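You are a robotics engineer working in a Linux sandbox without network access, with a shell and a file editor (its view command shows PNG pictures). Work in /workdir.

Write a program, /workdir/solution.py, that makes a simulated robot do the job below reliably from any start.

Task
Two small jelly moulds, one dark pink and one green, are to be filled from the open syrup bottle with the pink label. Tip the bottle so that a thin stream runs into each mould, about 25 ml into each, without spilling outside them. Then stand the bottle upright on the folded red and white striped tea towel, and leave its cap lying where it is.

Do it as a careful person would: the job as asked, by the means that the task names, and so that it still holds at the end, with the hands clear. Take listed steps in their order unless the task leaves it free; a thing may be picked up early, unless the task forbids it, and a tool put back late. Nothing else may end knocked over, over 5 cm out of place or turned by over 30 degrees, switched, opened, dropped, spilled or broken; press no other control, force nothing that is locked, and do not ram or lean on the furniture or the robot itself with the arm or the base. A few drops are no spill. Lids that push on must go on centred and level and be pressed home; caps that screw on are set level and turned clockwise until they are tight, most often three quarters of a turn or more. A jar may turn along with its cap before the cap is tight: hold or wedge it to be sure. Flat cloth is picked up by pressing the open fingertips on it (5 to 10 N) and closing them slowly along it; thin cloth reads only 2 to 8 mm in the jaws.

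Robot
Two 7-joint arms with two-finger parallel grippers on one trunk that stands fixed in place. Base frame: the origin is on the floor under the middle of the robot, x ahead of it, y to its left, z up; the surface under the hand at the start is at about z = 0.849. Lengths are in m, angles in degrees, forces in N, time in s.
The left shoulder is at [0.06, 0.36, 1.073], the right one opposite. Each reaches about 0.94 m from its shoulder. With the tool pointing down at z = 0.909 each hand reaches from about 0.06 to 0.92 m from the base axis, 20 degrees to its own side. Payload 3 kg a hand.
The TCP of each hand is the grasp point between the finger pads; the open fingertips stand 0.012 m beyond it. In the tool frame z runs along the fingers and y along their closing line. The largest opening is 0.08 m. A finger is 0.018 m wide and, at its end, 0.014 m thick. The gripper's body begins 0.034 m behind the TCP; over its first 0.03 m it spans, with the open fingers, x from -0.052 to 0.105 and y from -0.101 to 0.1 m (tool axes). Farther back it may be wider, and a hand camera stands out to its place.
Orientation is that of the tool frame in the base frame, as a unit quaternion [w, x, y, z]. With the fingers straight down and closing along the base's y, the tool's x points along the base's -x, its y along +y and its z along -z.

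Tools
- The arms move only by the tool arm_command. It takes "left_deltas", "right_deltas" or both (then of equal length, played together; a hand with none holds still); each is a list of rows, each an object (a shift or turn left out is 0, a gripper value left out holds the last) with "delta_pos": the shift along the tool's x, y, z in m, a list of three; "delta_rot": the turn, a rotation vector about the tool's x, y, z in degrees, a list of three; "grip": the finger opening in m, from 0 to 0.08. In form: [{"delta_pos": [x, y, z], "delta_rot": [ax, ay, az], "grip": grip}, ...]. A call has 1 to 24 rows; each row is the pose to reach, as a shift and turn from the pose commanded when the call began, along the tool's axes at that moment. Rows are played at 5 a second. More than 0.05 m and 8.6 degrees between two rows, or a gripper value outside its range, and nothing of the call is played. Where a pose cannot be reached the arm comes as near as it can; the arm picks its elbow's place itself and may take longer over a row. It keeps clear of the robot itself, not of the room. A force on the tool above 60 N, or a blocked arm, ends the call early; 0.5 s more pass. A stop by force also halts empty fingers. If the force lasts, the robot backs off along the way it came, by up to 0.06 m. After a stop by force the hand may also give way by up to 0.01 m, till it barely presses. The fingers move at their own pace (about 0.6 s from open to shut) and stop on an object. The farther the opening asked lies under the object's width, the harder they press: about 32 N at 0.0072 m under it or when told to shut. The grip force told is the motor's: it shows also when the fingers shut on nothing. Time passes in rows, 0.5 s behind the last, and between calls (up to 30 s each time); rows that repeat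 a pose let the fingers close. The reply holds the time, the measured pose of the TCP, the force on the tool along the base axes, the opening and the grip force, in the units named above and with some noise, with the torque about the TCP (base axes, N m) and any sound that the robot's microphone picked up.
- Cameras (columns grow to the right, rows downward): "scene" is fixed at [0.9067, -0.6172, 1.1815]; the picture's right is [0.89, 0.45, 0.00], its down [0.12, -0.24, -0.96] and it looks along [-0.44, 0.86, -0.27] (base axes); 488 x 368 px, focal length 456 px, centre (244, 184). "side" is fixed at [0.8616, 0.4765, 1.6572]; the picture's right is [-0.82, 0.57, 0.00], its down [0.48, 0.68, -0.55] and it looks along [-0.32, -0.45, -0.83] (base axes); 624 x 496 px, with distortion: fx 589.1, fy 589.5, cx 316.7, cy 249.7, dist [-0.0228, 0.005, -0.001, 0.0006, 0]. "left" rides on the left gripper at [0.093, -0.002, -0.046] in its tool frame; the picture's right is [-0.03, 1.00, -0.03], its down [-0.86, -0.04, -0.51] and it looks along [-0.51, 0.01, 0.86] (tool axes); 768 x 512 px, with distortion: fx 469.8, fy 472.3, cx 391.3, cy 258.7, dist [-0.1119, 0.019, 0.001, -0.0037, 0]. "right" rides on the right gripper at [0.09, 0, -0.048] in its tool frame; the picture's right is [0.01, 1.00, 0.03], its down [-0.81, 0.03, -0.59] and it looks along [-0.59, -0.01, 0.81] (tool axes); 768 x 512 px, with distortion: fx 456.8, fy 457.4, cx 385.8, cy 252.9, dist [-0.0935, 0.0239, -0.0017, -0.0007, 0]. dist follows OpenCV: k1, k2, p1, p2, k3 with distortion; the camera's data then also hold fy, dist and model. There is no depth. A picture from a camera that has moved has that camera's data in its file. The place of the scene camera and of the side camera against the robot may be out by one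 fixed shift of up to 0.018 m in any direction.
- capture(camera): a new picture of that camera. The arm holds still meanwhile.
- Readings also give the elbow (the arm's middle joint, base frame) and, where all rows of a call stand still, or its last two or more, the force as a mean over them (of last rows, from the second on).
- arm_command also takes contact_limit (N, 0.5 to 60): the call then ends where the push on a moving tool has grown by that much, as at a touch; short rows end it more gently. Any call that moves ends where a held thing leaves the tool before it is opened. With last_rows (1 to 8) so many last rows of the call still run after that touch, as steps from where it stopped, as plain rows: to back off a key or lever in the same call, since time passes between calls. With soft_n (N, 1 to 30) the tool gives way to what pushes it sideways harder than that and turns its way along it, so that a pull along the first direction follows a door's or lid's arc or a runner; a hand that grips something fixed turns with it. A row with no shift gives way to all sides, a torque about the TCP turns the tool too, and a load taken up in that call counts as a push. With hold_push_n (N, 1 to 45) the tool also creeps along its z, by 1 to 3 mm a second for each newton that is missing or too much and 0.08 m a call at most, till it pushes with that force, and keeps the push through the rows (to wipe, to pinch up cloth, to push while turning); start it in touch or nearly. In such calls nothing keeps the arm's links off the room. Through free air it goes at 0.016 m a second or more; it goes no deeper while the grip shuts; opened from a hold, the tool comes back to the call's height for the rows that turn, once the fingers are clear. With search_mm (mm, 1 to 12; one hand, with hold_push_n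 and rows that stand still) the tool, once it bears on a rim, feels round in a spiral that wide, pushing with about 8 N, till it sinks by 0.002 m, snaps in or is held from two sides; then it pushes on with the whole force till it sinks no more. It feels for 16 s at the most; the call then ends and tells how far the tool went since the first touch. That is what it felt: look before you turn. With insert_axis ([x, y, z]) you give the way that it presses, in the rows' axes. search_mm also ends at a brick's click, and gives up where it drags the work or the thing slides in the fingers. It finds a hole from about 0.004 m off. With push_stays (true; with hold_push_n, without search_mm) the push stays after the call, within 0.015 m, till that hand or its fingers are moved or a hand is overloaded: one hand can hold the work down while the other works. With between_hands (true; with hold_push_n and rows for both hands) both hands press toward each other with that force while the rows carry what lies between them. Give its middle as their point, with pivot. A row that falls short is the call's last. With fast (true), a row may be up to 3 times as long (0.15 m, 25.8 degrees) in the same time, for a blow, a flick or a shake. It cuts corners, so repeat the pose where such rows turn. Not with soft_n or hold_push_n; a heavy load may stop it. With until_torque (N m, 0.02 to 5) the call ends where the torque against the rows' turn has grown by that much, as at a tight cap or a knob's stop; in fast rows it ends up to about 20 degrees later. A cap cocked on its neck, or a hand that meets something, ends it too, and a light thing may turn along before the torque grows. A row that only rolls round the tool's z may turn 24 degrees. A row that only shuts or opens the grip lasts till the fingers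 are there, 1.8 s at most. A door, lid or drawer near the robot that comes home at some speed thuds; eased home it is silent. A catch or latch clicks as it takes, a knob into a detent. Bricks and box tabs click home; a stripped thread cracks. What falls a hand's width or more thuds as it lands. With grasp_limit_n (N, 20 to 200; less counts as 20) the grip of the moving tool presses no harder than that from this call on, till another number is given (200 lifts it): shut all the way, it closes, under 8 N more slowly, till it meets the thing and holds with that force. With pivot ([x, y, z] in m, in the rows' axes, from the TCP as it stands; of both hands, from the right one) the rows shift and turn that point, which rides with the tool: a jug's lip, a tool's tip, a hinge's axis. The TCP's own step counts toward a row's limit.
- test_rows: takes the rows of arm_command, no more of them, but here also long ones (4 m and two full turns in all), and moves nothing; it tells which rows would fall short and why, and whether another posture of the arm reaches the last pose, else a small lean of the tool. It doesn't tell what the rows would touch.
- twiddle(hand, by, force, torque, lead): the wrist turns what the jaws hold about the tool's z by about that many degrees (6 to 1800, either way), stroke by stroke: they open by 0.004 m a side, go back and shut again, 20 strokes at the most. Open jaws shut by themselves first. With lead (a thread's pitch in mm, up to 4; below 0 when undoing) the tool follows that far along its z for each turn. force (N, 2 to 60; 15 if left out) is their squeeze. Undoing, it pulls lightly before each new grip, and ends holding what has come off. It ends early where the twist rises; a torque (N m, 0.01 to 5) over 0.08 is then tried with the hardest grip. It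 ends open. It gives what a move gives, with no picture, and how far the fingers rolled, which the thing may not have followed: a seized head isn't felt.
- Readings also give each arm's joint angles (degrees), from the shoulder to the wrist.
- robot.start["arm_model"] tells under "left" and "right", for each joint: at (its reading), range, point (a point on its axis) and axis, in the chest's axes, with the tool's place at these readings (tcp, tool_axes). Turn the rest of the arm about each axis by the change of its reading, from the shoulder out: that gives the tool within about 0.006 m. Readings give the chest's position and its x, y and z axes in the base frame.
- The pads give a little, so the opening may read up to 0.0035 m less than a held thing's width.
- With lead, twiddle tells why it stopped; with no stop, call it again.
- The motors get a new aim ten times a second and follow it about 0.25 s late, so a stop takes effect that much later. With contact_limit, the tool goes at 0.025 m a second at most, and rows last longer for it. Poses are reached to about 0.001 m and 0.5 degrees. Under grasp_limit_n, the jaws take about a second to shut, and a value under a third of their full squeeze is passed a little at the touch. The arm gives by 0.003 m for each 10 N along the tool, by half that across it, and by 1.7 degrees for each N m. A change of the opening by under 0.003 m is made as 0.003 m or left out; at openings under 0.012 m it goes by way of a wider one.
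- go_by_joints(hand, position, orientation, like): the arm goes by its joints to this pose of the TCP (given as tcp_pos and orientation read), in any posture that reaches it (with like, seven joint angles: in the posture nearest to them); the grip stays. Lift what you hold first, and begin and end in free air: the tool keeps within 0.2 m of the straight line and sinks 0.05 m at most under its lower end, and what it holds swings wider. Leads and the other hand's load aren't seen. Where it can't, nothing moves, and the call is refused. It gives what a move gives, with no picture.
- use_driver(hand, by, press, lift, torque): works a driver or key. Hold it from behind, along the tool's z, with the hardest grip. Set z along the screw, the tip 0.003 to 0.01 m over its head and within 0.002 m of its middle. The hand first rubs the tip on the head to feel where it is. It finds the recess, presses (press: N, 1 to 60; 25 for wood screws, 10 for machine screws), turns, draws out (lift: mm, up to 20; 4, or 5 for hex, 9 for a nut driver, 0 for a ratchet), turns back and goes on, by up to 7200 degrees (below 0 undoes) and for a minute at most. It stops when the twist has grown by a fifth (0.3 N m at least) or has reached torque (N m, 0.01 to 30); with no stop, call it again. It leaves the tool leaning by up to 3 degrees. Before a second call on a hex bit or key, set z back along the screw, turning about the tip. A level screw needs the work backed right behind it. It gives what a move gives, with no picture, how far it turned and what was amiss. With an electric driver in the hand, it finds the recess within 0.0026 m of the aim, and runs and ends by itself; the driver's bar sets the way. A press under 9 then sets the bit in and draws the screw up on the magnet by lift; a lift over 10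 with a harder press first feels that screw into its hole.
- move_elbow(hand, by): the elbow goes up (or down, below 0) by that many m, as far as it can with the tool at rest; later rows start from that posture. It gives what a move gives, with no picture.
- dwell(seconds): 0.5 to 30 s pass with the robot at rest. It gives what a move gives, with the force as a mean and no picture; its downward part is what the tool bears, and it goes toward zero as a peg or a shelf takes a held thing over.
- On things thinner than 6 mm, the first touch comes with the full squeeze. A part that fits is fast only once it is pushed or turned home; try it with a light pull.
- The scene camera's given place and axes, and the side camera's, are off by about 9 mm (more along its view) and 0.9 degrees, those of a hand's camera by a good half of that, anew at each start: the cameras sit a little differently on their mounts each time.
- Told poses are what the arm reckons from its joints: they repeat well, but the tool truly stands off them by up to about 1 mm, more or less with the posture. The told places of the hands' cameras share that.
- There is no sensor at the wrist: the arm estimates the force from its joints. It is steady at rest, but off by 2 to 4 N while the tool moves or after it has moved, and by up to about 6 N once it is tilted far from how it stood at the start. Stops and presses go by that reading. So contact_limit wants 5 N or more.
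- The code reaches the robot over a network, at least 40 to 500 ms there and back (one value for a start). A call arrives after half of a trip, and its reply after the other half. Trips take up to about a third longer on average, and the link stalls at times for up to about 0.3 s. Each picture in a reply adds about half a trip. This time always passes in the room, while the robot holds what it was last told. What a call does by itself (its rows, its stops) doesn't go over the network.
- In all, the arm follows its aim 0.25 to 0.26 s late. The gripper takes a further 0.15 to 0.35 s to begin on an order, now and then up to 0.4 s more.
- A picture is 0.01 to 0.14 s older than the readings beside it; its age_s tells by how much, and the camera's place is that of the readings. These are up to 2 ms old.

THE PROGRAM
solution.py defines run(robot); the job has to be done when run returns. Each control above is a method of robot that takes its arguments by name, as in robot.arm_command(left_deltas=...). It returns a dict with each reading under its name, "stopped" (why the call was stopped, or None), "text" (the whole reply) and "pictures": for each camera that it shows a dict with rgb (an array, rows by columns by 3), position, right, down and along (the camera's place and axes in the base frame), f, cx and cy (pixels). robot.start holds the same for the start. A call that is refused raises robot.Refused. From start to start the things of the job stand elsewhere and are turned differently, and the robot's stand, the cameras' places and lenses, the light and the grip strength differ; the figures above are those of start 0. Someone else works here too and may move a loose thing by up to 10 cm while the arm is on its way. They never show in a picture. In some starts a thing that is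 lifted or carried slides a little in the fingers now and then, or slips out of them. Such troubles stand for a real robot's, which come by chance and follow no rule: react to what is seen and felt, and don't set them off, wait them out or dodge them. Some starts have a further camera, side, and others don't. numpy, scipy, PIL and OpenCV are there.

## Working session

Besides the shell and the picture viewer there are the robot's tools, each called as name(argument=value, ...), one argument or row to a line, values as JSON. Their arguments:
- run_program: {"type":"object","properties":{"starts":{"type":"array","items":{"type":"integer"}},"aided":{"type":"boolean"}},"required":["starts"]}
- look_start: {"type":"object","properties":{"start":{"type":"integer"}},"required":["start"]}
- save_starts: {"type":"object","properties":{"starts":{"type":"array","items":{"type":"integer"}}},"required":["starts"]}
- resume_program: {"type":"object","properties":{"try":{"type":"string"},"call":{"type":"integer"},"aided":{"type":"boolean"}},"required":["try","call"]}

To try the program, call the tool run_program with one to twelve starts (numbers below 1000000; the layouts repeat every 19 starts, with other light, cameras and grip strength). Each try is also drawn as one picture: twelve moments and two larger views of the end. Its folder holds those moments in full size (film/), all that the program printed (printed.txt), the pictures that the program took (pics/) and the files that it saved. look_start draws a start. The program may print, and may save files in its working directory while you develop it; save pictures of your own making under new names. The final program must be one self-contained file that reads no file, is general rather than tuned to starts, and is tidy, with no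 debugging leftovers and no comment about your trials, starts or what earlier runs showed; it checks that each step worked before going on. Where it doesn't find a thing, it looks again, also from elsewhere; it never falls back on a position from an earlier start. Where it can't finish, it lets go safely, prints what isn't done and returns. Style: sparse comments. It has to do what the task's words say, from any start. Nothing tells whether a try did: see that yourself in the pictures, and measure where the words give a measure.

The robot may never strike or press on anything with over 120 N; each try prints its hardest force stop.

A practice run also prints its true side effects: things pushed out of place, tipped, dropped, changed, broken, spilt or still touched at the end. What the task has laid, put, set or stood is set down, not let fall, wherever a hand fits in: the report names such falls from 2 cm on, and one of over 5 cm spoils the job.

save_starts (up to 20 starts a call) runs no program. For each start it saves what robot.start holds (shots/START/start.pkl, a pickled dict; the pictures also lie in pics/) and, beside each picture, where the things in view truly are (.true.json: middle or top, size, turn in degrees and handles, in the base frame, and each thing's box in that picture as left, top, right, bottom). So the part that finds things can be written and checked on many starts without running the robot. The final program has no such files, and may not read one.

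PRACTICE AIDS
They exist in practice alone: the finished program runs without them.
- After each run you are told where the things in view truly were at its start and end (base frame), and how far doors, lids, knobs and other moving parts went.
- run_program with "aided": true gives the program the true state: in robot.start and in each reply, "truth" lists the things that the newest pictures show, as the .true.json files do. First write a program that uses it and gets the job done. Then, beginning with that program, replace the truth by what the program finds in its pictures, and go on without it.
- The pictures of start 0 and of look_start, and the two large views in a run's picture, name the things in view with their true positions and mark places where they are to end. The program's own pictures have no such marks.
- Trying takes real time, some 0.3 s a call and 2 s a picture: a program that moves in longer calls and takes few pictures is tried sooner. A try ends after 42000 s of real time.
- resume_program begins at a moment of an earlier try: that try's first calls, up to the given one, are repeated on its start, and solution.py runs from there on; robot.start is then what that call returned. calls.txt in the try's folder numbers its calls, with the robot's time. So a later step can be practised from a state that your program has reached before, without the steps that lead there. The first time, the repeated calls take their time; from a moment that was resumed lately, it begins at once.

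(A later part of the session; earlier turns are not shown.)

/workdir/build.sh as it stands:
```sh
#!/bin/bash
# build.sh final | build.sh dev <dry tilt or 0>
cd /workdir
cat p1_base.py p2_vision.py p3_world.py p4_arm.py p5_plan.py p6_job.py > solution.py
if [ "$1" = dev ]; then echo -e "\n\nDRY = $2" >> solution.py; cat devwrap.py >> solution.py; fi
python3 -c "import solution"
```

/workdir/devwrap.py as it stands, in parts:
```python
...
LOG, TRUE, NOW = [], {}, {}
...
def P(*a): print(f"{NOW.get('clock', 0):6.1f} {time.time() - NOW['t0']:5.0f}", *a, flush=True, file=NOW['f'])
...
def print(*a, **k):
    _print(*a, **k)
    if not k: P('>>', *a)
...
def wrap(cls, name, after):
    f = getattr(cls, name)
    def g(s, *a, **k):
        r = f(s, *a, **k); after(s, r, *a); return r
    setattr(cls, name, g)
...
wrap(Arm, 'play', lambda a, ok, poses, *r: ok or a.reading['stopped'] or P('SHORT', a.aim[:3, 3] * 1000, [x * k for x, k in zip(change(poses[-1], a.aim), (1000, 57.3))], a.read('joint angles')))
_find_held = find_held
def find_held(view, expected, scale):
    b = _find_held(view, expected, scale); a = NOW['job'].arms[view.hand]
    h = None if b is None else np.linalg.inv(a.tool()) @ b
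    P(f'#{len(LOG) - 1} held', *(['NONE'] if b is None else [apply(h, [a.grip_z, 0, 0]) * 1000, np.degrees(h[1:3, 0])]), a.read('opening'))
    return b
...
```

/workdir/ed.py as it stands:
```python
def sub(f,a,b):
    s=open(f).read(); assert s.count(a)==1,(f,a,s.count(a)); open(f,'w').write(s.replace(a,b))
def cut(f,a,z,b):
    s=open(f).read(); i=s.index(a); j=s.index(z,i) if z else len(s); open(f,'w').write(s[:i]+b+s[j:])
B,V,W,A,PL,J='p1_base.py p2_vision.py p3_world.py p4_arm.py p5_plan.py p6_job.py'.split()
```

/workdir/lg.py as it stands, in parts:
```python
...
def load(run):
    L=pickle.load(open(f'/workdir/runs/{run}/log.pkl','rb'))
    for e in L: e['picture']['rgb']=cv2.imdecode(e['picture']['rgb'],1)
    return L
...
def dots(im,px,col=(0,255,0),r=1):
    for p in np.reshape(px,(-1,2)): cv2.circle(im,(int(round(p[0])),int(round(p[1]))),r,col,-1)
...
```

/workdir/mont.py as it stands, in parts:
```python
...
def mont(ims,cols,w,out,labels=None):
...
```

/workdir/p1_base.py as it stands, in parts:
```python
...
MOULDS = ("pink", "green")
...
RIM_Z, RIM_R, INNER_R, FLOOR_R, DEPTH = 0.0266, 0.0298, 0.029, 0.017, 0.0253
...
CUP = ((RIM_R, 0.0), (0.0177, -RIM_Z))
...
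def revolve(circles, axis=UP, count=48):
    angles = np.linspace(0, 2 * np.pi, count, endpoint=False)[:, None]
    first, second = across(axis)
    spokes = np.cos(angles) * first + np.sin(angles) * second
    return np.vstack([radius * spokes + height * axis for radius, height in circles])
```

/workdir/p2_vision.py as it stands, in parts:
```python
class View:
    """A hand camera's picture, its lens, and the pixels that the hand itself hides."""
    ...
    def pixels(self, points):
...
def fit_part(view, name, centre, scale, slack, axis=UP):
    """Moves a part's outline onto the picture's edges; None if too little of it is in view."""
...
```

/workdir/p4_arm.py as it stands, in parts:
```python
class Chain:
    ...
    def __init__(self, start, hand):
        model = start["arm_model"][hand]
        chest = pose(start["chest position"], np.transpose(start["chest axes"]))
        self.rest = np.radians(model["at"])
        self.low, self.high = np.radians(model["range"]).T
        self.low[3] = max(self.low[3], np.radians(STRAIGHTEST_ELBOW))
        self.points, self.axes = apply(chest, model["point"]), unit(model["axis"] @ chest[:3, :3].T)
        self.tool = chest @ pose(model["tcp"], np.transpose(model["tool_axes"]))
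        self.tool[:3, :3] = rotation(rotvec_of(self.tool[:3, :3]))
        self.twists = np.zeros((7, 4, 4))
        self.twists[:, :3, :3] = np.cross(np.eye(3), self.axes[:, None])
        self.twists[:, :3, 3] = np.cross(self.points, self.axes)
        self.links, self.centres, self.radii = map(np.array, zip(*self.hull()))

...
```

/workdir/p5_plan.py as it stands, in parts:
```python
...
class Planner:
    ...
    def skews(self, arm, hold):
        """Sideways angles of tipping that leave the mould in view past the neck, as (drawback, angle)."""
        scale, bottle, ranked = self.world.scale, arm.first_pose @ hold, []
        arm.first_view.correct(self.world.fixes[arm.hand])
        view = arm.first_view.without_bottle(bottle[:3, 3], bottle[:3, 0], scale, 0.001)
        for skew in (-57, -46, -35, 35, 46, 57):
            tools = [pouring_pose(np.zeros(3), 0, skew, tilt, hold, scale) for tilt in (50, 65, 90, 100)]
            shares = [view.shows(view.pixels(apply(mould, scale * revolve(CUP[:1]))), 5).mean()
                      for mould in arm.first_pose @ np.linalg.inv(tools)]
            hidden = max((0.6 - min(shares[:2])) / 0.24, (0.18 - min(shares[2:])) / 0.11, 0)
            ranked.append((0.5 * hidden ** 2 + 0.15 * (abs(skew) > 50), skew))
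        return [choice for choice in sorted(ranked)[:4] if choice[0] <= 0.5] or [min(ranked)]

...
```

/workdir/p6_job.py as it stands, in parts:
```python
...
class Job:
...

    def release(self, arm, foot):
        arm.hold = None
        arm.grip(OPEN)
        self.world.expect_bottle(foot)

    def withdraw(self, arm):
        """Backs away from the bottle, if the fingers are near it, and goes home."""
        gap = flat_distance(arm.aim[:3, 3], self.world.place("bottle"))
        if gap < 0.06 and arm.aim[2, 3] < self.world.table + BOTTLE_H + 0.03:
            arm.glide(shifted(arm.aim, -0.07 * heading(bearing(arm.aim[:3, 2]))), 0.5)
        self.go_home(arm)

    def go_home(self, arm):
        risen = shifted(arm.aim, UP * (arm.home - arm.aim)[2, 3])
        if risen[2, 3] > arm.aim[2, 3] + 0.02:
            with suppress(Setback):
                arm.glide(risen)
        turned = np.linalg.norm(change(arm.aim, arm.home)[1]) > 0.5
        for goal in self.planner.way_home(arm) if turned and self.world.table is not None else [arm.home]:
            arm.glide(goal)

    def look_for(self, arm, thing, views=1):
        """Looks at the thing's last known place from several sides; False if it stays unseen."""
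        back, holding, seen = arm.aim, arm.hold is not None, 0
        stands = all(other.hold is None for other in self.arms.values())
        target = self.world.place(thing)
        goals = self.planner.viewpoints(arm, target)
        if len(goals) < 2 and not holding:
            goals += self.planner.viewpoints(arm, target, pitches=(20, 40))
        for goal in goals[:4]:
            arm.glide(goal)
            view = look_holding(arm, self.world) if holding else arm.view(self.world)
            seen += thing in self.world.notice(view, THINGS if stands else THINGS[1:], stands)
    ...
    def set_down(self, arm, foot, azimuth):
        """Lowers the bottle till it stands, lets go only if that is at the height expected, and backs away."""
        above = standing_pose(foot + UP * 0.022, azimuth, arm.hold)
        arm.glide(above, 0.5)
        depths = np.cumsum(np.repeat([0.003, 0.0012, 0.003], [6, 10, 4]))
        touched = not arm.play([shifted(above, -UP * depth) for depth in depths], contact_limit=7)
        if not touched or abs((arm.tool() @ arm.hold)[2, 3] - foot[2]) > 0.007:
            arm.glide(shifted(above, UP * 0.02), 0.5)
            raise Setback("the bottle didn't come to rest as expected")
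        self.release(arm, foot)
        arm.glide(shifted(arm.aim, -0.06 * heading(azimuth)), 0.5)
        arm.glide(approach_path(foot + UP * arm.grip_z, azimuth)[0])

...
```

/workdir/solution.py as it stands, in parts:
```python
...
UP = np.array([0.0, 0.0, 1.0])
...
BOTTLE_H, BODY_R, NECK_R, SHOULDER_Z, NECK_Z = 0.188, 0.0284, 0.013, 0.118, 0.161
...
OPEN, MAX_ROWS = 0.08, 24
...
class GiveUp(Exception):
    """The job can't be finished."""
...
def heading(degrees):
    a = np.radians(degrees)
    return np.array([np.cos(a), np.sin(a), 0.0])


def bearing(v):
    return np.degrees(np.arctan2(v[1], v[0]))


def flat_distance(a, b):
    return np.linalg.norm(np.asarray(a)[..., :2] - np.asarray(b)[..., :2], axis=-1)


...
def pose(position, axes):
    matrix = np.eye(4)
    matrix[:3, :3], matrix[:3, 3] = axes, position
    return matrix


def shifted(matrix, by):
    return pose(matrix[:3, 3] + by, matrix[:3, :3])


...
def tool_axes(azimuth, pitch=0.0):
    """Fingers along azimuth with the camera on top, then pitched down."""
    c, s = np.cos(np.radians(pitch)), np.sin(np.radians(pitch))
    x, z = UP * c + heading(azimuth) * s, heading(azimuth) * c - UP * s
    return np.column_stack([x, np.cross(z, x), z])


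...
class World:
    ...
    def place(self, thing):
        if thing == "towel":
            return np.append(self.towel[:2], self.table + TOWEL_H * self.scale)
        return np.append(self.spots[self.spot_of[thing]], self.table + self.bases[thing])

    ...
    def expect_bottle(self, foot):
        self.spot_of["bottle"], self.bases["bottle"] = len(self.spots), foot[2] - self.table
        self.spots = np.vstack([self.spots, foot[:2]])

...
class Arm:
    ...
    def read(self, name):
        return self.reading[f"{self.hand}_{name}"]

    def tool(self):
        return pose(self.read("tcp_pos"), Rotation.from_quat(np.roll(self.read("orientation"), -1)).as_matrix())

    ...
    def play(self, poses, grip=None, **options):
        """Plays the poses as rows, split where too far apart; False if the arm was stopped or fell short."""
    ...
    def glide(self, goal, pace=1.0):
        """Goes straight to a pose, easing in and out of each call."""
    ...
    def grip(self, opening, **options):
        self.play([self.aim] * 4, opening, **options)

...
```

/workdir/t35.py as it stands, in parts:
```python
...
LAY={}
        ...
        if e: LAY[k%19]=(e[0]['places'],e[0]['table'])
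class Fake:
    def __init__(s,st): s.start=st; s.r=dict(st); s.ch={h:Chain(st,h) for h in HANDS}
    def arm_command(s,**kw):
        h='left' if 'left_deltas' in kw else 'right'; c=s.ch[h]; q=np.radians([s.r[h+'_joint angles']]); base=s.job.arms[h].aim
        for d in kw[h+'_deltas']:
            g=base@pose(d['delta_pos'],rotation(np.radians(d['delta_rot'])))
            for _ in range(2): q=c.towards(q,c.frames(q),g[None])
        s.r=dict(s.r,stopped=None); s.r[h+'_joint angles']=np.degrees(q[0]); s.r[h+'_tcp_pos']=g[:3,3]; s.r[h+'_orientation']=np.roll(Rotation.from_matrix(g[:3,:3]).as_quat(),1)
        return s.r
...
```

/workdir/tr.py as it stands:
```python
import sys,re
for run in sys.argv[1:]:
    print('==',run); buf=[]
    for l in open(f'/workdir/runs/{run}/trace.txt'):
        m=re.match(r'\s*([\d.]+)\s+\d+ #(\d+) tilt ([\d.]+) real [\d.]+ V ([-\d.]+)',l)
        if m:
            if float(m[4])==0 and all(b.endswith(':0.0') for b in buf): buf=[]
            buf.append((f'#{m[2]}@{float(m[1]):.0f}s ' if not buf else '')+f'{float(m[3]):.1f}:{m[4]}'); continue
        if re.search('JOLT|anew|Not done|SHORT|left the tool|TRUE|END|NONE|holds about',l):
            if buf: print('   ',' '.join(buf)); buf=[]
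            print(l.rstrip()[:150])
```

```bash
cd /workdir && python3 - <<'EOF'
from ed import *
cut(J,"    def release(self","    def go_home(",'''    def release(self, arm, foot):
        """Opens and draws back a little; a bottle that clings to a pad is stripped off by a downward stroke."""
        there, axes = arm.aim, tool_axes(bearing(arm.aim[:3, 2]))
        arm.hold = None
        arm.grip(OPEN)
        self.world.expect_bottle(foot)
        for stroke in (0.016, 0.024, 0.0):
            arm.glide(shifted(there, -0.035 * axes[:, 2]), 0.4)
            if not self.clings(arm, pose(np.append(arm.aim[:2, 3], foot[2]), axes)):
                return
            arm.glide(there, 0.3)
            arm.play([shifted(there, -UP * stroke)] * 3 + [there], contact_limit=45)
        arm.hold = np.linalg.inv(there) @ pose(foot, axes)
        raise GiveUp("the bottle clings to a finger")

    def clings(self, arm, between):
        """Whether the bottle is seen at either pad, beside the pose between the open fingers."""
        view = arm.view(self.world)
        for side in (-1, 1):
            found = find_held(view, shifted(between, side * (OPEN / 2 - BODY_R) * between[:3, 1]), self.world.scale)
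            if found is not None and (found - between)[:3, 3] @ between[:3, 2] < 0.018:
                return True
        return False

    def withdraw(self, arm):
        """Backs away from the bottle, if the fingers are near it, and goes home."""
        gap = flat_distance(arm.aim[:3, 3], self.world.place("bottle"))
        if gap < 0.06 and arm.aim[2, 3] < self.world.table + BOTTLE_H + 0.03:
            arm.glide(shifted(arm.aim, (gap - 0.075) * heading(bearing(arm.aim[:3, 2]))), 0.5)
        self.go_home(arm)

''')
sub(J,"arm.glide(shifted(arm.aim, -0.06 * heading(azimuth)), 0.5)","arm.glide(shifted(arm.aim, -0.03 * heading(azimuth)), 0.5)")
s=open('devwrap.py').read()
s=s.replace("_find_held = find_held\n","wrap(Job, 'clings', lambda j, r, *a: P('CLINGS' if r else 'free'))\n_find_held = find_held\n")
s=s.replace("    P(f'#{len(LOG) - 1} held'","    if b is not None or a.hold is not None: P(f'#{len(LOG) - 1} held'")
open('devwrap.py','w').write(s)
EOF
sed -i "s/JOLT|anew/CLINGS|JOLT|anew/" tr.py
./build.sh dev 66 && sed -i 's/for skew in (-57, -46, -35, 35, 46, 57):/for skew in (-57, 57):/' solution.py
```

```text
(no output)
```

run_program(
  starts=[37,2,7,44],
  aided=true,
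)

```text
start 37: the program ran to its end; ended at 165 s after 87 calls; force stops 0; side effects: none; picture: runs/022_start37/film.png
truly, at the start (base frame, m): table rose syrup bottle middle [0.481, -0.263, 0.972], turned -160.0 degrees; pink jelly mould middle [0.358, -0.497, 0.892], turned 87.0 degrees; green jelly mould middle [0.261, -0.606, 0.892], turned 30.0 degrees; folded tea towel middle [0.561, -0.73, 0.886]
truly, at the end (base frame, m): table rose syrup bottle middle [0.561, -0.732, 0.982], turned 29.0 degrees; pink jelly mould middle [0.358, -0.497, 0.892], turned 87.0 degrees; green jelly mould middle [0.261, -0.606, 0.892], turned 30.0 degrees; folded tea towel middle [0.561, -0.73, 0.885]; scale pan middle [0.696, 0.716, 1.07], slid to 0.002 (shut 0.0, open 0.024)
truly, parts that move: scale pan slides from 0 (shut) to 24 (open) mm: 2 at the start, 2 to 2 on the way, 2 at the end; sink window first slat turns from 0 (shut) to 70 (open) degrees: 60 at the start, 60 to 60 on the way, 60 at the end; sink window second slat turns from 0 (shut) to 70 (open) degrees: 60 at the start, 60 to 60 on the way, 60 at the end; sink window third slat turns from 0 (shut) to 70 (open) degrees: 60 at the start, 60 to 60 on the way, 60 at the end; sink window lever turns from -35 (shut) to 35 (open) degrees: 25 at the start, 25 to 25 on the way, 25 at the end
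Planning anew: the bottle slipped.
The green mould holds about 25.0 ml.
The pink mould holds about 25.0 ml.
Done: both moulds are filled and the bottle stands on the towel.

start 2: the program ran to its end; ended at 187 s after 104 calls; force stops 0; side effects: none; picture: runs/022_start2/film.png
truly, at the start (base frame, m): table rose syrup bottle middle [0.577, 0.408, 0.988], turned 62.0 degrees; pink jelly mould middle [0.584, 0.169, 0.906], turned 175.0 degrees; green jelly mould middle [0.579, 0.272, 0.906], turned 132.0 degrees; folded tea towel middle [0.834, 0.331, 0.9]; lid middle [0.803, 0.519, 0.9], turned -115.0 degrees
truly, at the end (base frame, m): table rose syrup bottle middle [0.832, 0.332, 0.998], turned 75.0 degrees; pink jelly mould middle [0.584, 0.169, 0.906], turned 175.0 degrees; green jelly mould middle [0.579, 0.272, 0.906], turned 132.0 degrees; folded tea towel middle [0.834, 0.331, 0.899]
The pink mould holds about 25.0 ml.
The green mould holds about 25.0 ml.
Done: both moulds are filled and the bottle stands on the towel.

start 7: the program ran to its end; ended at 185 s after 92 calls; force stops 0; side effects: none; picture: runs/022_start7/film.png
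truly, at the start (base frame, m): table rose syrup bottle middle [0.828, 0.276, 0.98], turned 90.0 degrees; pink jelly mould middle [0.743, 0.055, 0.898], turned -61.0 degrees; green jelly mould middle [0.574, -0.088, 0.898], turned -63.0 degrees; folded tea towel middle [0.848, -0.216, 0.892]; fried pasty middle [0.355, 0.963, 0.9], turned -151.0 degrees; fried pasty middle [0.441, 0.956, 0.9], turned -156.0 degrees
truly, at the end (base frame, m): table rose syrup bottle middle [0.847, -0.214, 0.99], turned 90.0 degrees; pink jelly mould middle [0.743, 0.055, 0.898], turned -61.0 degrees; green jelly mould middle [0.574, -0.088, 0.898], turned -63.0 degrees; folded tea towel middle [0.848, -0.216, 0.892]
truly, parts that move: sink window first slat turns from 0 (shut) to 70 (open) degrees: 60 at the start, 60 to 60 on the way, 60 at the end; sink window second slat turns from 0 (shut) to 70 (open) degrees: 60 at the start, 60 to 60 on the way, 60 at the end; sink window third slat turns from 0 (shut) to 70 (open) degrees: 60 at the start, 60 to 60 on the way, 60 at the end; sink window fourth slat turns from 0 (shut) to 70 (open) degrees: 60 at the start, 60 to 60 on the way, 60 at the end
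The pink mould holds about 25.0 ml.
The green mould holds about 25.0 ml.
Done: both moulds are filled and the bottle stands on the towel.

start 44: the program ran to its end; ended at 94 s after 56 calls; force stops 0; side effects: none; picture: runs/022_start44/film.png
truly, at the start (base frame, m): table rose syrup bottle middle [0.503, 0.52, 0.968], turned -19.0 degrees; pink jelly mould middle [0.498, 0.718, 0.887], turned 174.0 degrees; green jelly mould middle [0.492, 0.33, 0.887], turned 42.0 degrees; folded tea towel middle [0.818, 0.584, 0.882]
truly, at the end (base frame, m): table rose syrup bottle middle [0.819, 0.583, 0.978], turned -77.0 degrees; pink jelly mould middle [0.498, 0.718, 0.887], turned 174.0 degrees; green jelly mould middle [0.492, 0.33, 0.887], turned 42.0 degrees; folded tea towel middle [0.818, 0.584, 0.881]
truly, parts that move: sink window first slat turns from 0 (shut) to 70 (open) degrees: 60 at the start, 60 to 60 on the way, 60 at the end; sink window second slat turns from 0 (shut) to 70 (open) degrees: 60 at the start, 60 to 60 on the way, 60 at the end; sink window third slat turns from 0 (shut) to 70 (open) degrees: 60 at the start, 60 to 60 on the way, 60 at the end; sink window lever turns from -35 (shut) to 35 (open) degrees: 25 at the start, 25 to 25 on the way, 25 at the end; sink window fourth slat turns from 0 (shut) to 70 (open) degrees: 60 at the start, 60 to 60 on the way, 60 at the end; swivel spout turns from -5 (shut) to 80 (open) degrees: 0 at the start, 0 to 0 on the way, 0 at the end; sink window fifth slat turns from 0 (shut) to 70 (open) degrees: 60 at the start, 60 to 60 on the way, 60 at the end
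The green mould holds about 25.0 ml.
The pink mould holds about 25.0 ml.
Done: both moulds are filled and the bottle stands on the towel.
```

```bash
cd /workdir && for k in 37 2 7 44; do echo == $k; grep -E "CLINGS|free|slipped|grip|END|NONE|held \[ *-[1-9][0-9]" runs/022_start$k/trace.txt | cut -c1-90; done
./build.sh final; cat >> solution.py <<'EOF'

import pickle, types
np.set_printoptions(precision=1,suppress=True)
def run(robot):
    first = pickle.load(open('/workdir/shots/37/start.pkl','rb')) if False else FIRST
    proxy = types.SimpleNamespace(start=first, arm_command=robot.arm_command, capture=robot.capture, Refused=robot.Refused)
    job = Job(proxy); arm = job.arms['right']; w = job.world
    for a in job.arms.values(): a.reading = robot.start; a.aim = a.tool()
    w.table, w.scale, w.fixes['right'] = E['table'], E['scale'], E['fix']; arm.hold = E['hold']; arm.width = 0.0544
    c0 = job.clings
    def rep(n):
        t=[t for t in robot.capture(camera='right')['truth'] if 'bottle' in t['name']]
        print(n,(np.linalg.inv(arm.tool())@np.append(t[0]['centre'],1))[:3]*1000,np.array(t[0]['centre'])*1000,t[0].get('tilt'),arm.read('force'))
    def c(*a):
        r=c0(*a); rep(f'clings {r}'); return r
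    job.clings=c
    job.release(arm, E['places']['bottle'])
    arm.glide(shifted(arm.aim, -0.03 * heading(bearing(arm.aim[:3,2]))), 0.5); rep('end')
EOF
python3 - <<'EOF'
import pickle,zlib,numpy as np
st=pickle.load(open('/workdir/shots/37/start.pkl','rb'))
st['pictures']={h:dict(st['pictures'][h],rgb=np.zeros((512,768,3),np.uint8)) for h in('left','right')}
e=pickle.load(open('/workdir/runs/020_start37/log.pkl','rb'))[12]; e.pop('picture')
open('/workdir/solution.py','a').write(f"\nimport zlib\nFIRST,E=pickle.loads(zlib.decompress({zlib.compress(pickle.dumps((st,e)))!r}))\n")
EOF
python3 -c "import solution"
```

```text
== 37
  63.6    80 grip 0.0542 37.8 z 0.1001 [-0.2, 1.4, 0.4] foot None
  65.1    82 >> Planning anew: the bottle slipped.
  66.9    84 grip 0.08 0.1 z 0.1001 [2.0, 1.4, -0.9] foot None
  68.4    88 free
  98.6   126 grip 0.054 38.5 z 0.1001 [0.6, 0.1, -0.6] foot None
 149.9   235 grip 0.0799 0.0 z 0.1001 [-0.1, 0.0, 4.7] foot None
 151.3   239 free
 164.7   255 END tilt 1
== 2
  36.6    48 grip 0.0564 27.0 z 0.0999 [-1.6, 2.6, -0.7] foot None
  38.4    52 #7 held [-27.8  -0.2   0.2] [-0. -0.] 0.0564
  40.0    56 #8 held [-27.8  -0.2   0.2] [-0.  0.] 0.0564
  46.7    66 grip 0.0795 0.0 z 0.0999 [-2.1, 1.9, 0.8] foot None
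  48.2    71 free
  75.1   106 grip 0.0564 27.2 z 0.0999 [-2.3, 1.9, -0.3] foot None
 100.2   154 grip 0.0799 0.0 z 0.0999 [-1.8, 2.5, -0.1] foot None
 101.6   161 free
 131.4   239 grip 0.0564 27.1 z 0.0999 [0.2, -2.8, 0.5] foot None
 169.8   328 grip 0.0799 0.1 z 0.0999 [-0.5, -1.8, -0.6] foot None
 171.3   333 free
 187.3   351 END tilt 1
== 7
  54.1    69 grip 0.055 38.6 z 0.0968 [-0.4, -3.3, -2.0] foot None
  92.4   147 grip 0.08 0.0 z 0.0968 [1.6, -2.2, 0.3] foot None
  93.9   155 free
 150.0   306 grip 0.055 38.7 z 0.0978 [-0.5, 3.3, 0.7] foot None
 168.7   349 grip 0.08 0.1 z 0.0978 [1.2, 2.8, 0.7] foot None
 170.3   354 free
 184.8   372 END tilt 0
== 44
  33.2    45 grip 0.0544 41.7 z 0.096 [-3.0, -0.7, 4.2] foot None
  77.9   140 grip 0.0799 0.0 z 0.096 [-5.4, 2.3, 4.0] foot None
  79.3   145 free
  93.7   162 END tilt 0
```

resume_program(
  try="020_start37",
  call=37,
  aided=true,
)

```text
start 37: the program ran to its end; ended at 85 s after 11 calls; force stops 0; side effects: none; picture: runs/023_start37/film.png
truly, at the start (base frame, m): table rose syrup bottle middle [0.481, -0.263, 0.972], turned -160.0 degrees; pink jelly mould middle [0.358, -0.497, 0.892], turned 87.0 degrees; green jelly mould middle [0.261, -0.606, 0.892], turned 30.0 degrees; folded tea towel middle [0.561, -0.73, 0.886]
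truly, at the end (base frame, m): table rose syrup bottle middle [0.492, -0.264, 0.972], turned -150.0 degrees; pink jelly mould middle [0.358, -0.497, 0.892], turned 87.0 degrees; green jelly mould middle [0.261, -0.606, 0.892], turned 30.0 degrees; folded tea towel middle [0.561, -0.73, 0.886]; lid middle [0.756, -0.464, 0.886], turned -161.0 degrees
clings True [-21.9  11.   -4.8] [ 511. -292.  972.] 1 [0.3, 3.3, 0.8]
clings False [-21.4   9.2  29.3] [ 492. -264.  972.] 0 [0.3, 3.4, -0.4]
end [-22.6   9.1  58.6] [ 492. -264.  972.] 0 [0.2, 2.1, -0.2]
```

```bash
cd /workdir && ./build.sh final && cp solution.py final_v2.py && awk 'length>120{print FNR": "length}' solution.py; grep -cE "truth|pickle|DRY =" solution.py; grep -n "for skew in" solution.py; wc -l solution.py
```

```text
0
854:        for skew in (-57, -46, -35, 35, 46, 57):
1268 solution.py
```

run_program(
  starts=[110,111,112,113,114,115,116,117,118,119,120,121],
)

```text
start 110: the program ran to its end; ended at 160 s after 169 calls; force stops 0; side effects: none; picture: runs/024_start110/film.png
truly, at the start (base frame, m): table rose syrup bottle middle [0.755, 0.299, 0.949], turned -24.0 degrees; pink jelly mould middle [0.686, 0.15, 0.87], turned 123.0 degrees; green jelly mould middle [0.527, -0.164, 0.87], turned 3.0 degrees; folded tea towel middle [0.903, 0.011, 0.864]
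truly, at the end (base frame, m): table rose syrup bottle middle [0.905, 0.012, 0.958], turned -80.0 degrees; pink jelly mould middle [0.686, 0.15, 0.87], turned 123.0 degrees; green jelly mould middle [0.527, -0.164, 0.87], turned 3.0 degrees; folded tea towel middle [0.903, 0.011, 0.864]
truly, parts that move: sink window first slat turns from 0 (shut) to 70 (open) degrees: 60 at the start, 60 to 60 on the way, 60 at the end; sink window second slat turns from 0 (shut) to 70 (open) degrees: 60 at the start, 60 to 60 on the way, 60 at the end; sink window third slat turns from 0 (shut) to 70 (open) degrees: 60 at the start, 60 to 60 on the way, 60 at the end; sink window fourth slat turns from 0 (shut) to 70 (open) degrees: 60 at the start, 60 to 60 on the way, 60 at the end
The pink mould holds about 25.7 ml.
The green mould holds about 25.6 ml.
Done: both moulds are filled and the bottle stands on the towel.

start 111: the program ran to its end; ended at 184 s after 116 calls; force stops 0; side effects: none; picture: runs/024_start111/film.png
truly, at the start (base frame, m): table rose syrup bottle middle [0.578, 0.44, 0.983], turned -78.0 degrees; pink jelly mould middle [0.549, 0.265, 0.901], turned -7.0 degrees; green jelly mould middle [0.685, -0.191, 0.901], turned -25.0 degrees; folded tea towel middle [0.732, 0.176, 0.895]; lid middle [0.717, 0.435, 0.895], turned -123.0 degrees
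truly, at the end (base frame, m): table rose syrup bottle middle [0.736, 0.175, 0.993], turned -111.0 degrees; pink jelly mould middle [0.549, 0.265, 0.901], turned -7.0 degrees; green jelly mould middle [0.685, -0.191, 0.901], turned -25.0 degrees; folded tea towel middle [0.734, 0.175, 0.895]
The pink mould holds about 25.1 ml.
The green mould holds about 25.5 ml.
Done: both moulds are filled and the bottle stands on the towel.

start 112: the program ran to its end; ended at 195 s after 146 calls; force stops 0; side effects: none; picture: runs/024_start112/film.png
truly, at the start (base frame, m): table rose syrup bottle middle [0.655, 0.181, 0.938], turned 51.0 degrees; pink jelly mould middle [0.603, -0.041, 0.86], turned -18.0 degrees; green jelly mould middle [0.524, -0.296, 0.86], turned -159.0 degrees; folded tea towel middle [0.851, -0.293, 0.854]; lid middle [0.848, 0.063, 0.854], turned -152.0 degrees
truly, at the end (base frame, m): table rose syrup bottle middle [0.85, -0.293, 0.948], turned 9.0 degrees; pink jelly mould middle [0.603, -0.041, 0.86], turned -18.0 degrees; green jelly mould middle [0.524, -0.296, 0.86], turned -159.0 degrees; folded tea towel middle [0.852, -0.294, 0.854]
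truly, parts that move: sink window first slat turns from 0 (shut) to 70 (open) degrees: 60 at the start, 60 to 60 on the way, 60 at the end; sink window second slat turns from 0 (shut) to 70 (open) degrees: 60 at the start, 60 to 60 on the way, 60 at the end; sink window third slat turns from 0 (shut) to 70 (open) degrees: 60 at the start, 60 to 60 on the way, 60 at the end; sink window fourth slat turns from 0 (shut) to 70 (open) degrees: 60 at the start, 60 to 60 on the way, 60 at the end
The green mould holds about 26.9 ml.
The pink mould holds about 24.0 ml.
Done: both moulds are filled and the bottle stands on the towel.

start 113: the program ran to its end; ended at 173 s after 180 calls; force stops 0; side effects: none; picture: runs/024_start113/film.png
truly, at the start (base frame, m): table rose syrup bottle middle [0.481, -0.263, 0.972], turned -160.0 degrees; pink jelly mould middle [0.358, -0.497, 0.892], turned 87.0 degrees; green jelly mould middle [0.261, -0.606, 0.892], turned 30.0 degrees; folded tea towel middle [0.561, -0.73, 0.886]
truly, at the end (base frame, m): table rose syrup bottle middle [0.553, -0.737, 0.982], turned -159.0 degrees; pink jelly mould middle [0.358, -0.497, 0.892], turned 87.0 degrees; green jelly mould middle [0.261, -0.606, 0.892], turned 30.0 degrees; folded tea towel middle [0.557, -0.732, 0.885]; scale pan middle [0.696, 0.716, 1.07], slid to 0.002 (shut 0.0, open 0.024)
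truly, parts that move: scale pan slides from 0 (shut) to 24 (open) mm: 2 at the start, 2 to 2 on the way, 2 at the end; sink window first slat turns from 0 (shut) to 70 (open) degrees: 60 at the start, 60 to 60 on the way, 60 at the end; sink window second slat turns from 0 (shut) to 70 (open) degrees: 60 at the start, 60 to 60 on the way, 60 at the end; sink window third slat turns from 0 (shut) to 70 (open) degrees: 60 at the start, 60 to 60 on the way, 60 at the end; sink window fourth slat turns from 0 (shut) to 70 (open) degrees: 60 at the start, 60 to 60 on the way, 60 at the end
The pink mould holds about 25.3 ml.
The green mould holds about 25.3 ml.
Done: both moulds are filled and the bottle stands on the towel.

start 114: the program ran to its end; ended at 205 s after 135 calls; force stops 0; side effects: none; picture: runs/024_start114/film.png
truly, at the start (base frame, m): table rose syrup bottle middle [0.65, 0.25, 0.941], turned -55.0 degrees; pink jelly mould middle [0.747, 0.237, 0.863], turned 60.0 degrees; green jelly mould middle [0.563, 0.198, 0.863], turned 0.0 degrees; folded tea towel middle [0.725, -0.144, 0.857]; lid middle [0.705, 0.321, 0.857], turned -153.0 degrees
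truly, at the end (base frame, m): table rose syrup bottle middle [0.724, -0.145, 0.952], turned -93.0 degrees; pink jelly mould middle [0.747, 0.237, 0.863], turned 60.0 degrees; green jelly mould middle [0.563, 0.198, 0.863], turned 0.0 degrees; folded tea towel middle [0.725, -0.144, 0.857]
truly, parts that move: sink window first slat turns from 0 (shut) to 70 (open) degrees: 60 at the start, 60 to 60 on the way, 60 at the end; sink window second slat turns from 0 (shut) to 70 (open) degrees: 60 at the start, 60 to 60 on the way, 60 at the end
The green mould holds about 26.2 ml.
The pink mould holds about 25.5 ml.
Done: both moulds are filled and the bottle stands on the towel.

start 115: the program ran to its end; ended at 204 s after 157 calls; force stops 0; side effects: none; picture: runs/024_start115/film.png
truly, at the start (base frame, m): table rose syrup bottle middle [0.721, 0.488, 0.965], turned 15.0 degrees; pink jelly mould middle [0.865, 0.228, 0.885], turned 85.0 degrees; green jelly mould middle [0.601, -0.095, 0.885], turned 90.0 degrees; folded tea towel middle [0.826, -0.037, 0.879]
truly, at the end (base frame, m): table rose syrup bottle middle [0.827, -0.036, 0.975], turned -18.0 degrees; pink jelly mould middle [0.865, 0.228, 0.885], turned 85.0 degrees; green jelly mould middle [0.601, -0.095, 0.885], turned 90.0 degrees; folded tea towel middle [0.825, -0.036, 0.879]
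truly, parts that move: sink window first slat turns from 0 (shut) to 70 (open) degrees: 60 at the start, 60 to 60 on the way, 60 at the end; sink window second slat turns from 0 (shut) to 70 (open) degrees: 60 at the start, 60 to 60 on the way, 60 at the end; sink window third slat turns from 0 (shut) to 70 (open) degrees: 60 at the start, 60 to 60 on the way, 60 at the end
Planning anew: the bottle slipped.
The green mould holds about 26.5 ml.
The pink mould holds about 27.6 ml.
Done: both moulds are filled and the bottle stands on the towel.

start 116: the program ran to its end; ended at 158 s after 133 calls; force stops 0; side effects: none; picture: runs/024_start116/film.png
truly, at the start (base frame, m): table rose syrup bottle middle [0.577, 0.408, 0.988], turned 62.0 degrees; pink jelly mould middle [0.584, 0.169, 0.906], turned 175.0 degrees; green jelly mould middle [0.579, 0.272, 0.906], turned 132.0 degrees; folded tea towel middle [0.834, 0.331, 0.9]
truly, at the end (base frame, m): table rose syrup bottle middle [0.835, 0.333, 0.998], turned 46.0 degrees; pink jelly mould middle [0.584, 0.169, 0.906], turned 175.0 degrees; green jelly mould middle [0.579, 0.272, 0.906], turned 132.0 degrees; folded tea towel middle [0.834, 0.331, 0.899]
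truly, parts that move: sink window third slat turns from 0 (shut) to 70 (open) degrees: 60 at the start, 60 to 60 on the way, 60 at the end; sink window second slat turns from 0 (shut) to 70 (open) degrees: 60 at the start, 60 to 60 on the way, 60 at the end
The green mould holds about 24.8 ml.
The pink mould holds about 26.4 ml.
Done: both moulds are filled and the bottle stands on the towel.

start 117: the program ran to its end; ended at 181 s after 128 calls; force stops 0; side effects: none; picture: runs/024_start117/film.png
truly, at the start (base frame, m): table rose syrup bottle middle [0.56, 0.218, 0.958], turned -66.0 degrees; pink jelly mould middle [0.581, -0.145, 0.878], turned -78.0 degrees; green jelly mould middle [0.595, -0.345, 0.878], turned 5.0 degrees; folded tea towel middle [0.872, 0.134, 0.872]; lid middle [0.883, 0.288, 0.872], turned -158.0 degrees
truly, at the end (base frame, m): table rose syrup bottle middle [0.87, 0.133, 0.968], turned -81.0 degrees; pink jelly mould middle [0.581, -0.145, 0.878], turned -78.0 degrees; green jelly mould middle [0.595, -0.345, 0.878], turned 5.0 degrees; folded tea towel middle [0.872, 0.134, 0.871]
truly, parts that move: sink window first slat turns from 0 (shut) to 70 (open) degrees: 60 at the start, 60 to 60 on the way, 60 at the end; sink window second slat turns from 0 (shut) to 70 (open) degrees: 60 at the start, 60 to 60 on the way, 60 at the end; sink window third slat turns from 0 (shut) to 70 (open) degrees: 60 at the start, 60 to 60 on the way, 60 at the end
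The pink mould holds about 25.4 ml.
The green mould holds about 25.3 ml.
Done: both moulds are filled and the bottle stands on the towel.

start 118: the program ran to its end; ended at 183 s after 161 calls; force stops 0; side effects: none; picture: runs/024_start118/film.png
truly, at the start (base frame, m): table rose syrup bottle middle [0.638, 0.118, 0.944], turned -26.0 degrees; pink jelly mould middle [0.503, -0.053, 0.865], turned -53.0 degrees; green jelly mould middle [0.51, -0.299, 0.865], turned -75.0 degrees; folded tea towel middle [0.858, -0.056, 0.86]; lid middle [0.832, 0.135, 0.86], turned 126.0 degrees
truly, at the end (base frame, m): table rose syrup bottle middle [0.86, -0.065, 0.954], turned -52.0 degrees; pink jelly mould middle [0.503, -0.053, 0.865], turned -53.0 degrees; green jelly mould middle [0.51, -0.299, 0.865], turned -75.0 degrees; folded tea towel middle [0.859, -0.061, 0.859]
truly, parts that move: sink window second slat turns from 0 (shut) to 70 (open) degrees: 60 at the start, 60 to 60 on the way, 60 at the end; sink window first slat turns from 0 (shut) to 70 (open) degrees: 60 at the start, 60 to 60 on the way, 60 at the end; sink window third slat turns from 0 (shut) to 70 (open) degrees: 60 at the start, 60 to 60 on the way, 60 at the end
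The pink mould holds about 26.0 ml.
The green mould holds about 27.2 ml.
Done: both moulds are filled and the bottle stands on the towel.

start 119: the program ran to its end; ended at 170 s after 148 calls; force stops 0; side effects: none; picture: runs/024_start119/film.png
truly, at the start (base frame, m): table rose syrup bottle middle [0.667, 0.302, 0.963], turned -68.0 degrees; pink jelly mould middle [0.655, 0.084, 0.882], turned 67.0 degrees; green jelly mould middle [0.589, -0.097, 0.882], turned -18.0 degrees; folded tea towel middle [0.901, 0.312, 0.877]; lid middle [0.777, 0.502, 0.877], turned 167.0 degrees
truly, at the end (base frame, m): table rose syrup bottle middle [0.903, 0.312, 0.973], turned -98.0 degrees; pink jelly mould middle [0.655, 0.084, 0.882], turned 67.0 degrees; green jelly mould middle [0.589, -0.097, 0.882], turned -18.0 degrees; folded tea towel middle [0.901, 0.312, 0.876]
truly, parts that move: sink window third slat turns from 0 (shut) to 70 (open) degrees: 60 at the start, 60 to 60 on the way, 60 at the end; sink window second slat turns from 0 (shut) to 70 (open) degrees: 60 at the start, 60 to 60 on the way, 60 at the end; sink window fourth slat turns from 0 (shut) to 70 (open) degrees: 60 at the start, 60 to 60 on the way, 60 at the end
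The pink mould holds about 26.9 ml.
The green mould holds about 25.3 ml.
Done: both moulds are filled and the bottle stands on the towel.

start 120: the program ran to its end; ended at 146 s after 157 calls; force stops 0; side effects: none; picture: runs/024_start120/film.png
truly, at the start (base frame, m): table rose syrup bottle middle [0.503, 0.52, 0.968], turned -19.0 degrees; pink jelly mould middle [0.498, 0.718, 0.887], turned 174.0 degrees; green jelly mould middle [0.492, 0.33, 0.887], turned 42.0 degrees; folded tea towel middle [0.818, 0.584, 0.882]
truly, at the end (base frame, m): table rose syrup bottle middle [0.819, 0.584, 0.978], turned -79.0 degrees; pink jelly mould middle [0.498, 0.718, 0.887], turned 174.0 degrees; green jelly mould middle [0.492, 0.33, 0.887], turned 42.0 degrees; folded tea towel middle [0.818, 0.584, 0.881]
truly, parts that move: sink window first slat turns from 0 (shut) to 70 (open) degrees: 60 at the start, 60 to 60 on the way, 60 at the end; sink window second slat turns from 0 (shut) to 70 (open) degrees: 60 at the start, 60 to 60 on the way, 60 at the end; sink window third slat turns from 0 (shut) to 70 (open) degrees: 60 at the start, 60 to 60 on the way, 60 at the end; sink window fourth slat turns from 0 (shut) to 70 (open) degrees: 60 at the start, 60 to 60 on the way, 60 at the end; sink window lever turns from -35 (shut) to 35 (open) degrees: 25 at the start, 25 to 25 on the way, 25 at the end; swivel spout turns from -5 (shut) to 80 (open) degrees: 0 at the start, 0 to 0 on the way, 0 at the end
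The green mould holds about 25.5 ml.
The pink mould holds about 25.8 ml.
Done: both moulds are filled and the bottle stands on the towel.

start 121: the program ran to its end; ended at 218 s after 175 calls; force stops 0; side effects: none; picture: runs/024_start121/film.png
truly, at the start (base frame, m): table rose syrup bottle middle [0.828, 0.276, 0.98], turned 90.0 degrees; pink jelly mould middle [0.743, 0.055, 0.898], turned -61.0 degrees; green jelly mould middle [0.574, -0.088, 0.898], turned -63.0 degrees; folded tea towel middle [0.848, -0.216, 0.892]; lid middle [0.805, 0.155, 0.892], turned -177.0 degrees
truly, at the end (base frame, m): table rose syrup bottle middle [0.855, -0.21, 0.99], turned 74.0 degrees; pink jelly mould middle [0.743, 0.055, 0.898], turned -61.0 degrees; green jelly mould middle [0.574, -0.088, 0.898], turned -63.0 degrees; folded tea towel middle [0.853, -0.211, 0.892]
truly, parts that move: sink window first slat turns from 0 (shut) to 70 (open) degrees: 60 at the start, 60 to 60 on the way, 60 at the end; sink window second slat turns from 0 (shut) to 70 (open) degrees: 60 at the start, 60 to 60 on the way, 60 at the end; sink window third slat turns from 0 (shut) to 70 (open) degrees: 60 at the start, 60 to 60 on the way, 60 at the end; sink window fourth slat turns from 0 (shut) to 70 (open) degrees: 60 at the start, 60 to 60 on the way, 60 at the end; sink window fifth slat turns from 0 (shut) to 70 (open) degrees: 60 at the start, 60 to 60 on the way, 60 at the end
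The pink mould holds about 26.4 ml.
The green mould holds about 26.0 ml.
Done: both moulds are filled and the bottle stands on the towel.
```

```bash
cd /workdir; cat > chk.py <<'EOF'
import json,glob
src=open('t35.py').read(); exec(src[:src.index('class Fake')])
ims=[];lab=[];ends=[];el=[]
for d in sorted(glob.glob(f'runs/{sys.argv[1]}_*')):
    k=int(d.split('start')[1]); pl,table=LAY[k%19]
    ends.append(cv2.imread(sorted(glob.glob(d+'/film/*.png'))[-1])); el.append(k)
    for n in MOULDS:
        rim=pl[n]+UP*RIM_Z
        for f in sorted(glob.glob(d+'/pics/*t.json'))[::-1]:
            p=json.load(open(f)); off=np.array(p['position'])-rim
            if not(0.14<off[2]<0.22 and np.hypot(*off[:2])<0.085 and -0.97<p['along'][2]<-0.7): continue
            bgr=cv2.imread(f[:-4]+'png'); v=View(dict(p,rgb=bgr[...,::-1]),'left',np.zeros(6)); fit=fit_part(v,n,rim,1.0,0.012)
            if fit is None or fit.quality<0.4: continue
            px=v.pixels(fit.centre+revolve(CUP[:1])); c=px.mean(0); z=260/(np.ptp(px,axis=0).max()*1.25)
            im=cv2.warpAffine(np.uint8(255*(bgr/255)**0.7),np.float32([[z,0,130-z*c[0]],[0,z,130-z*c[1]]]),(260,260),flags=cv2.INTER_CUBIC)
            h=np.linspace(0,DEPTH,200); r=FLOOR_R+(INNER_R-FLOOR_R)*h/DEPTH; V=1e6*np.pi*h/3*(FLOOR_R**2+FLOOR_R*r+r*r)
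            for ml,col in((20,(255,200,0)),(25,(0,255,255)),(30,(255,255,255))):
                dots(im,(v.pixels(fit.centre+revolve([(np.interp(ml,V,r),np.interp(ml,V,h)-DEPTH)],count=20))-c)*z+130,col)
            ims.append(im); lab.append(f'{k} {f[-14:-5]}'); break
        else: print('none',k,n)
mont(ims,6,260,'v/a.png',lab); mont(ends,4,400,'v/b.png',el)
EOF
python3 chk.py 024
```

```text
(no output)
```

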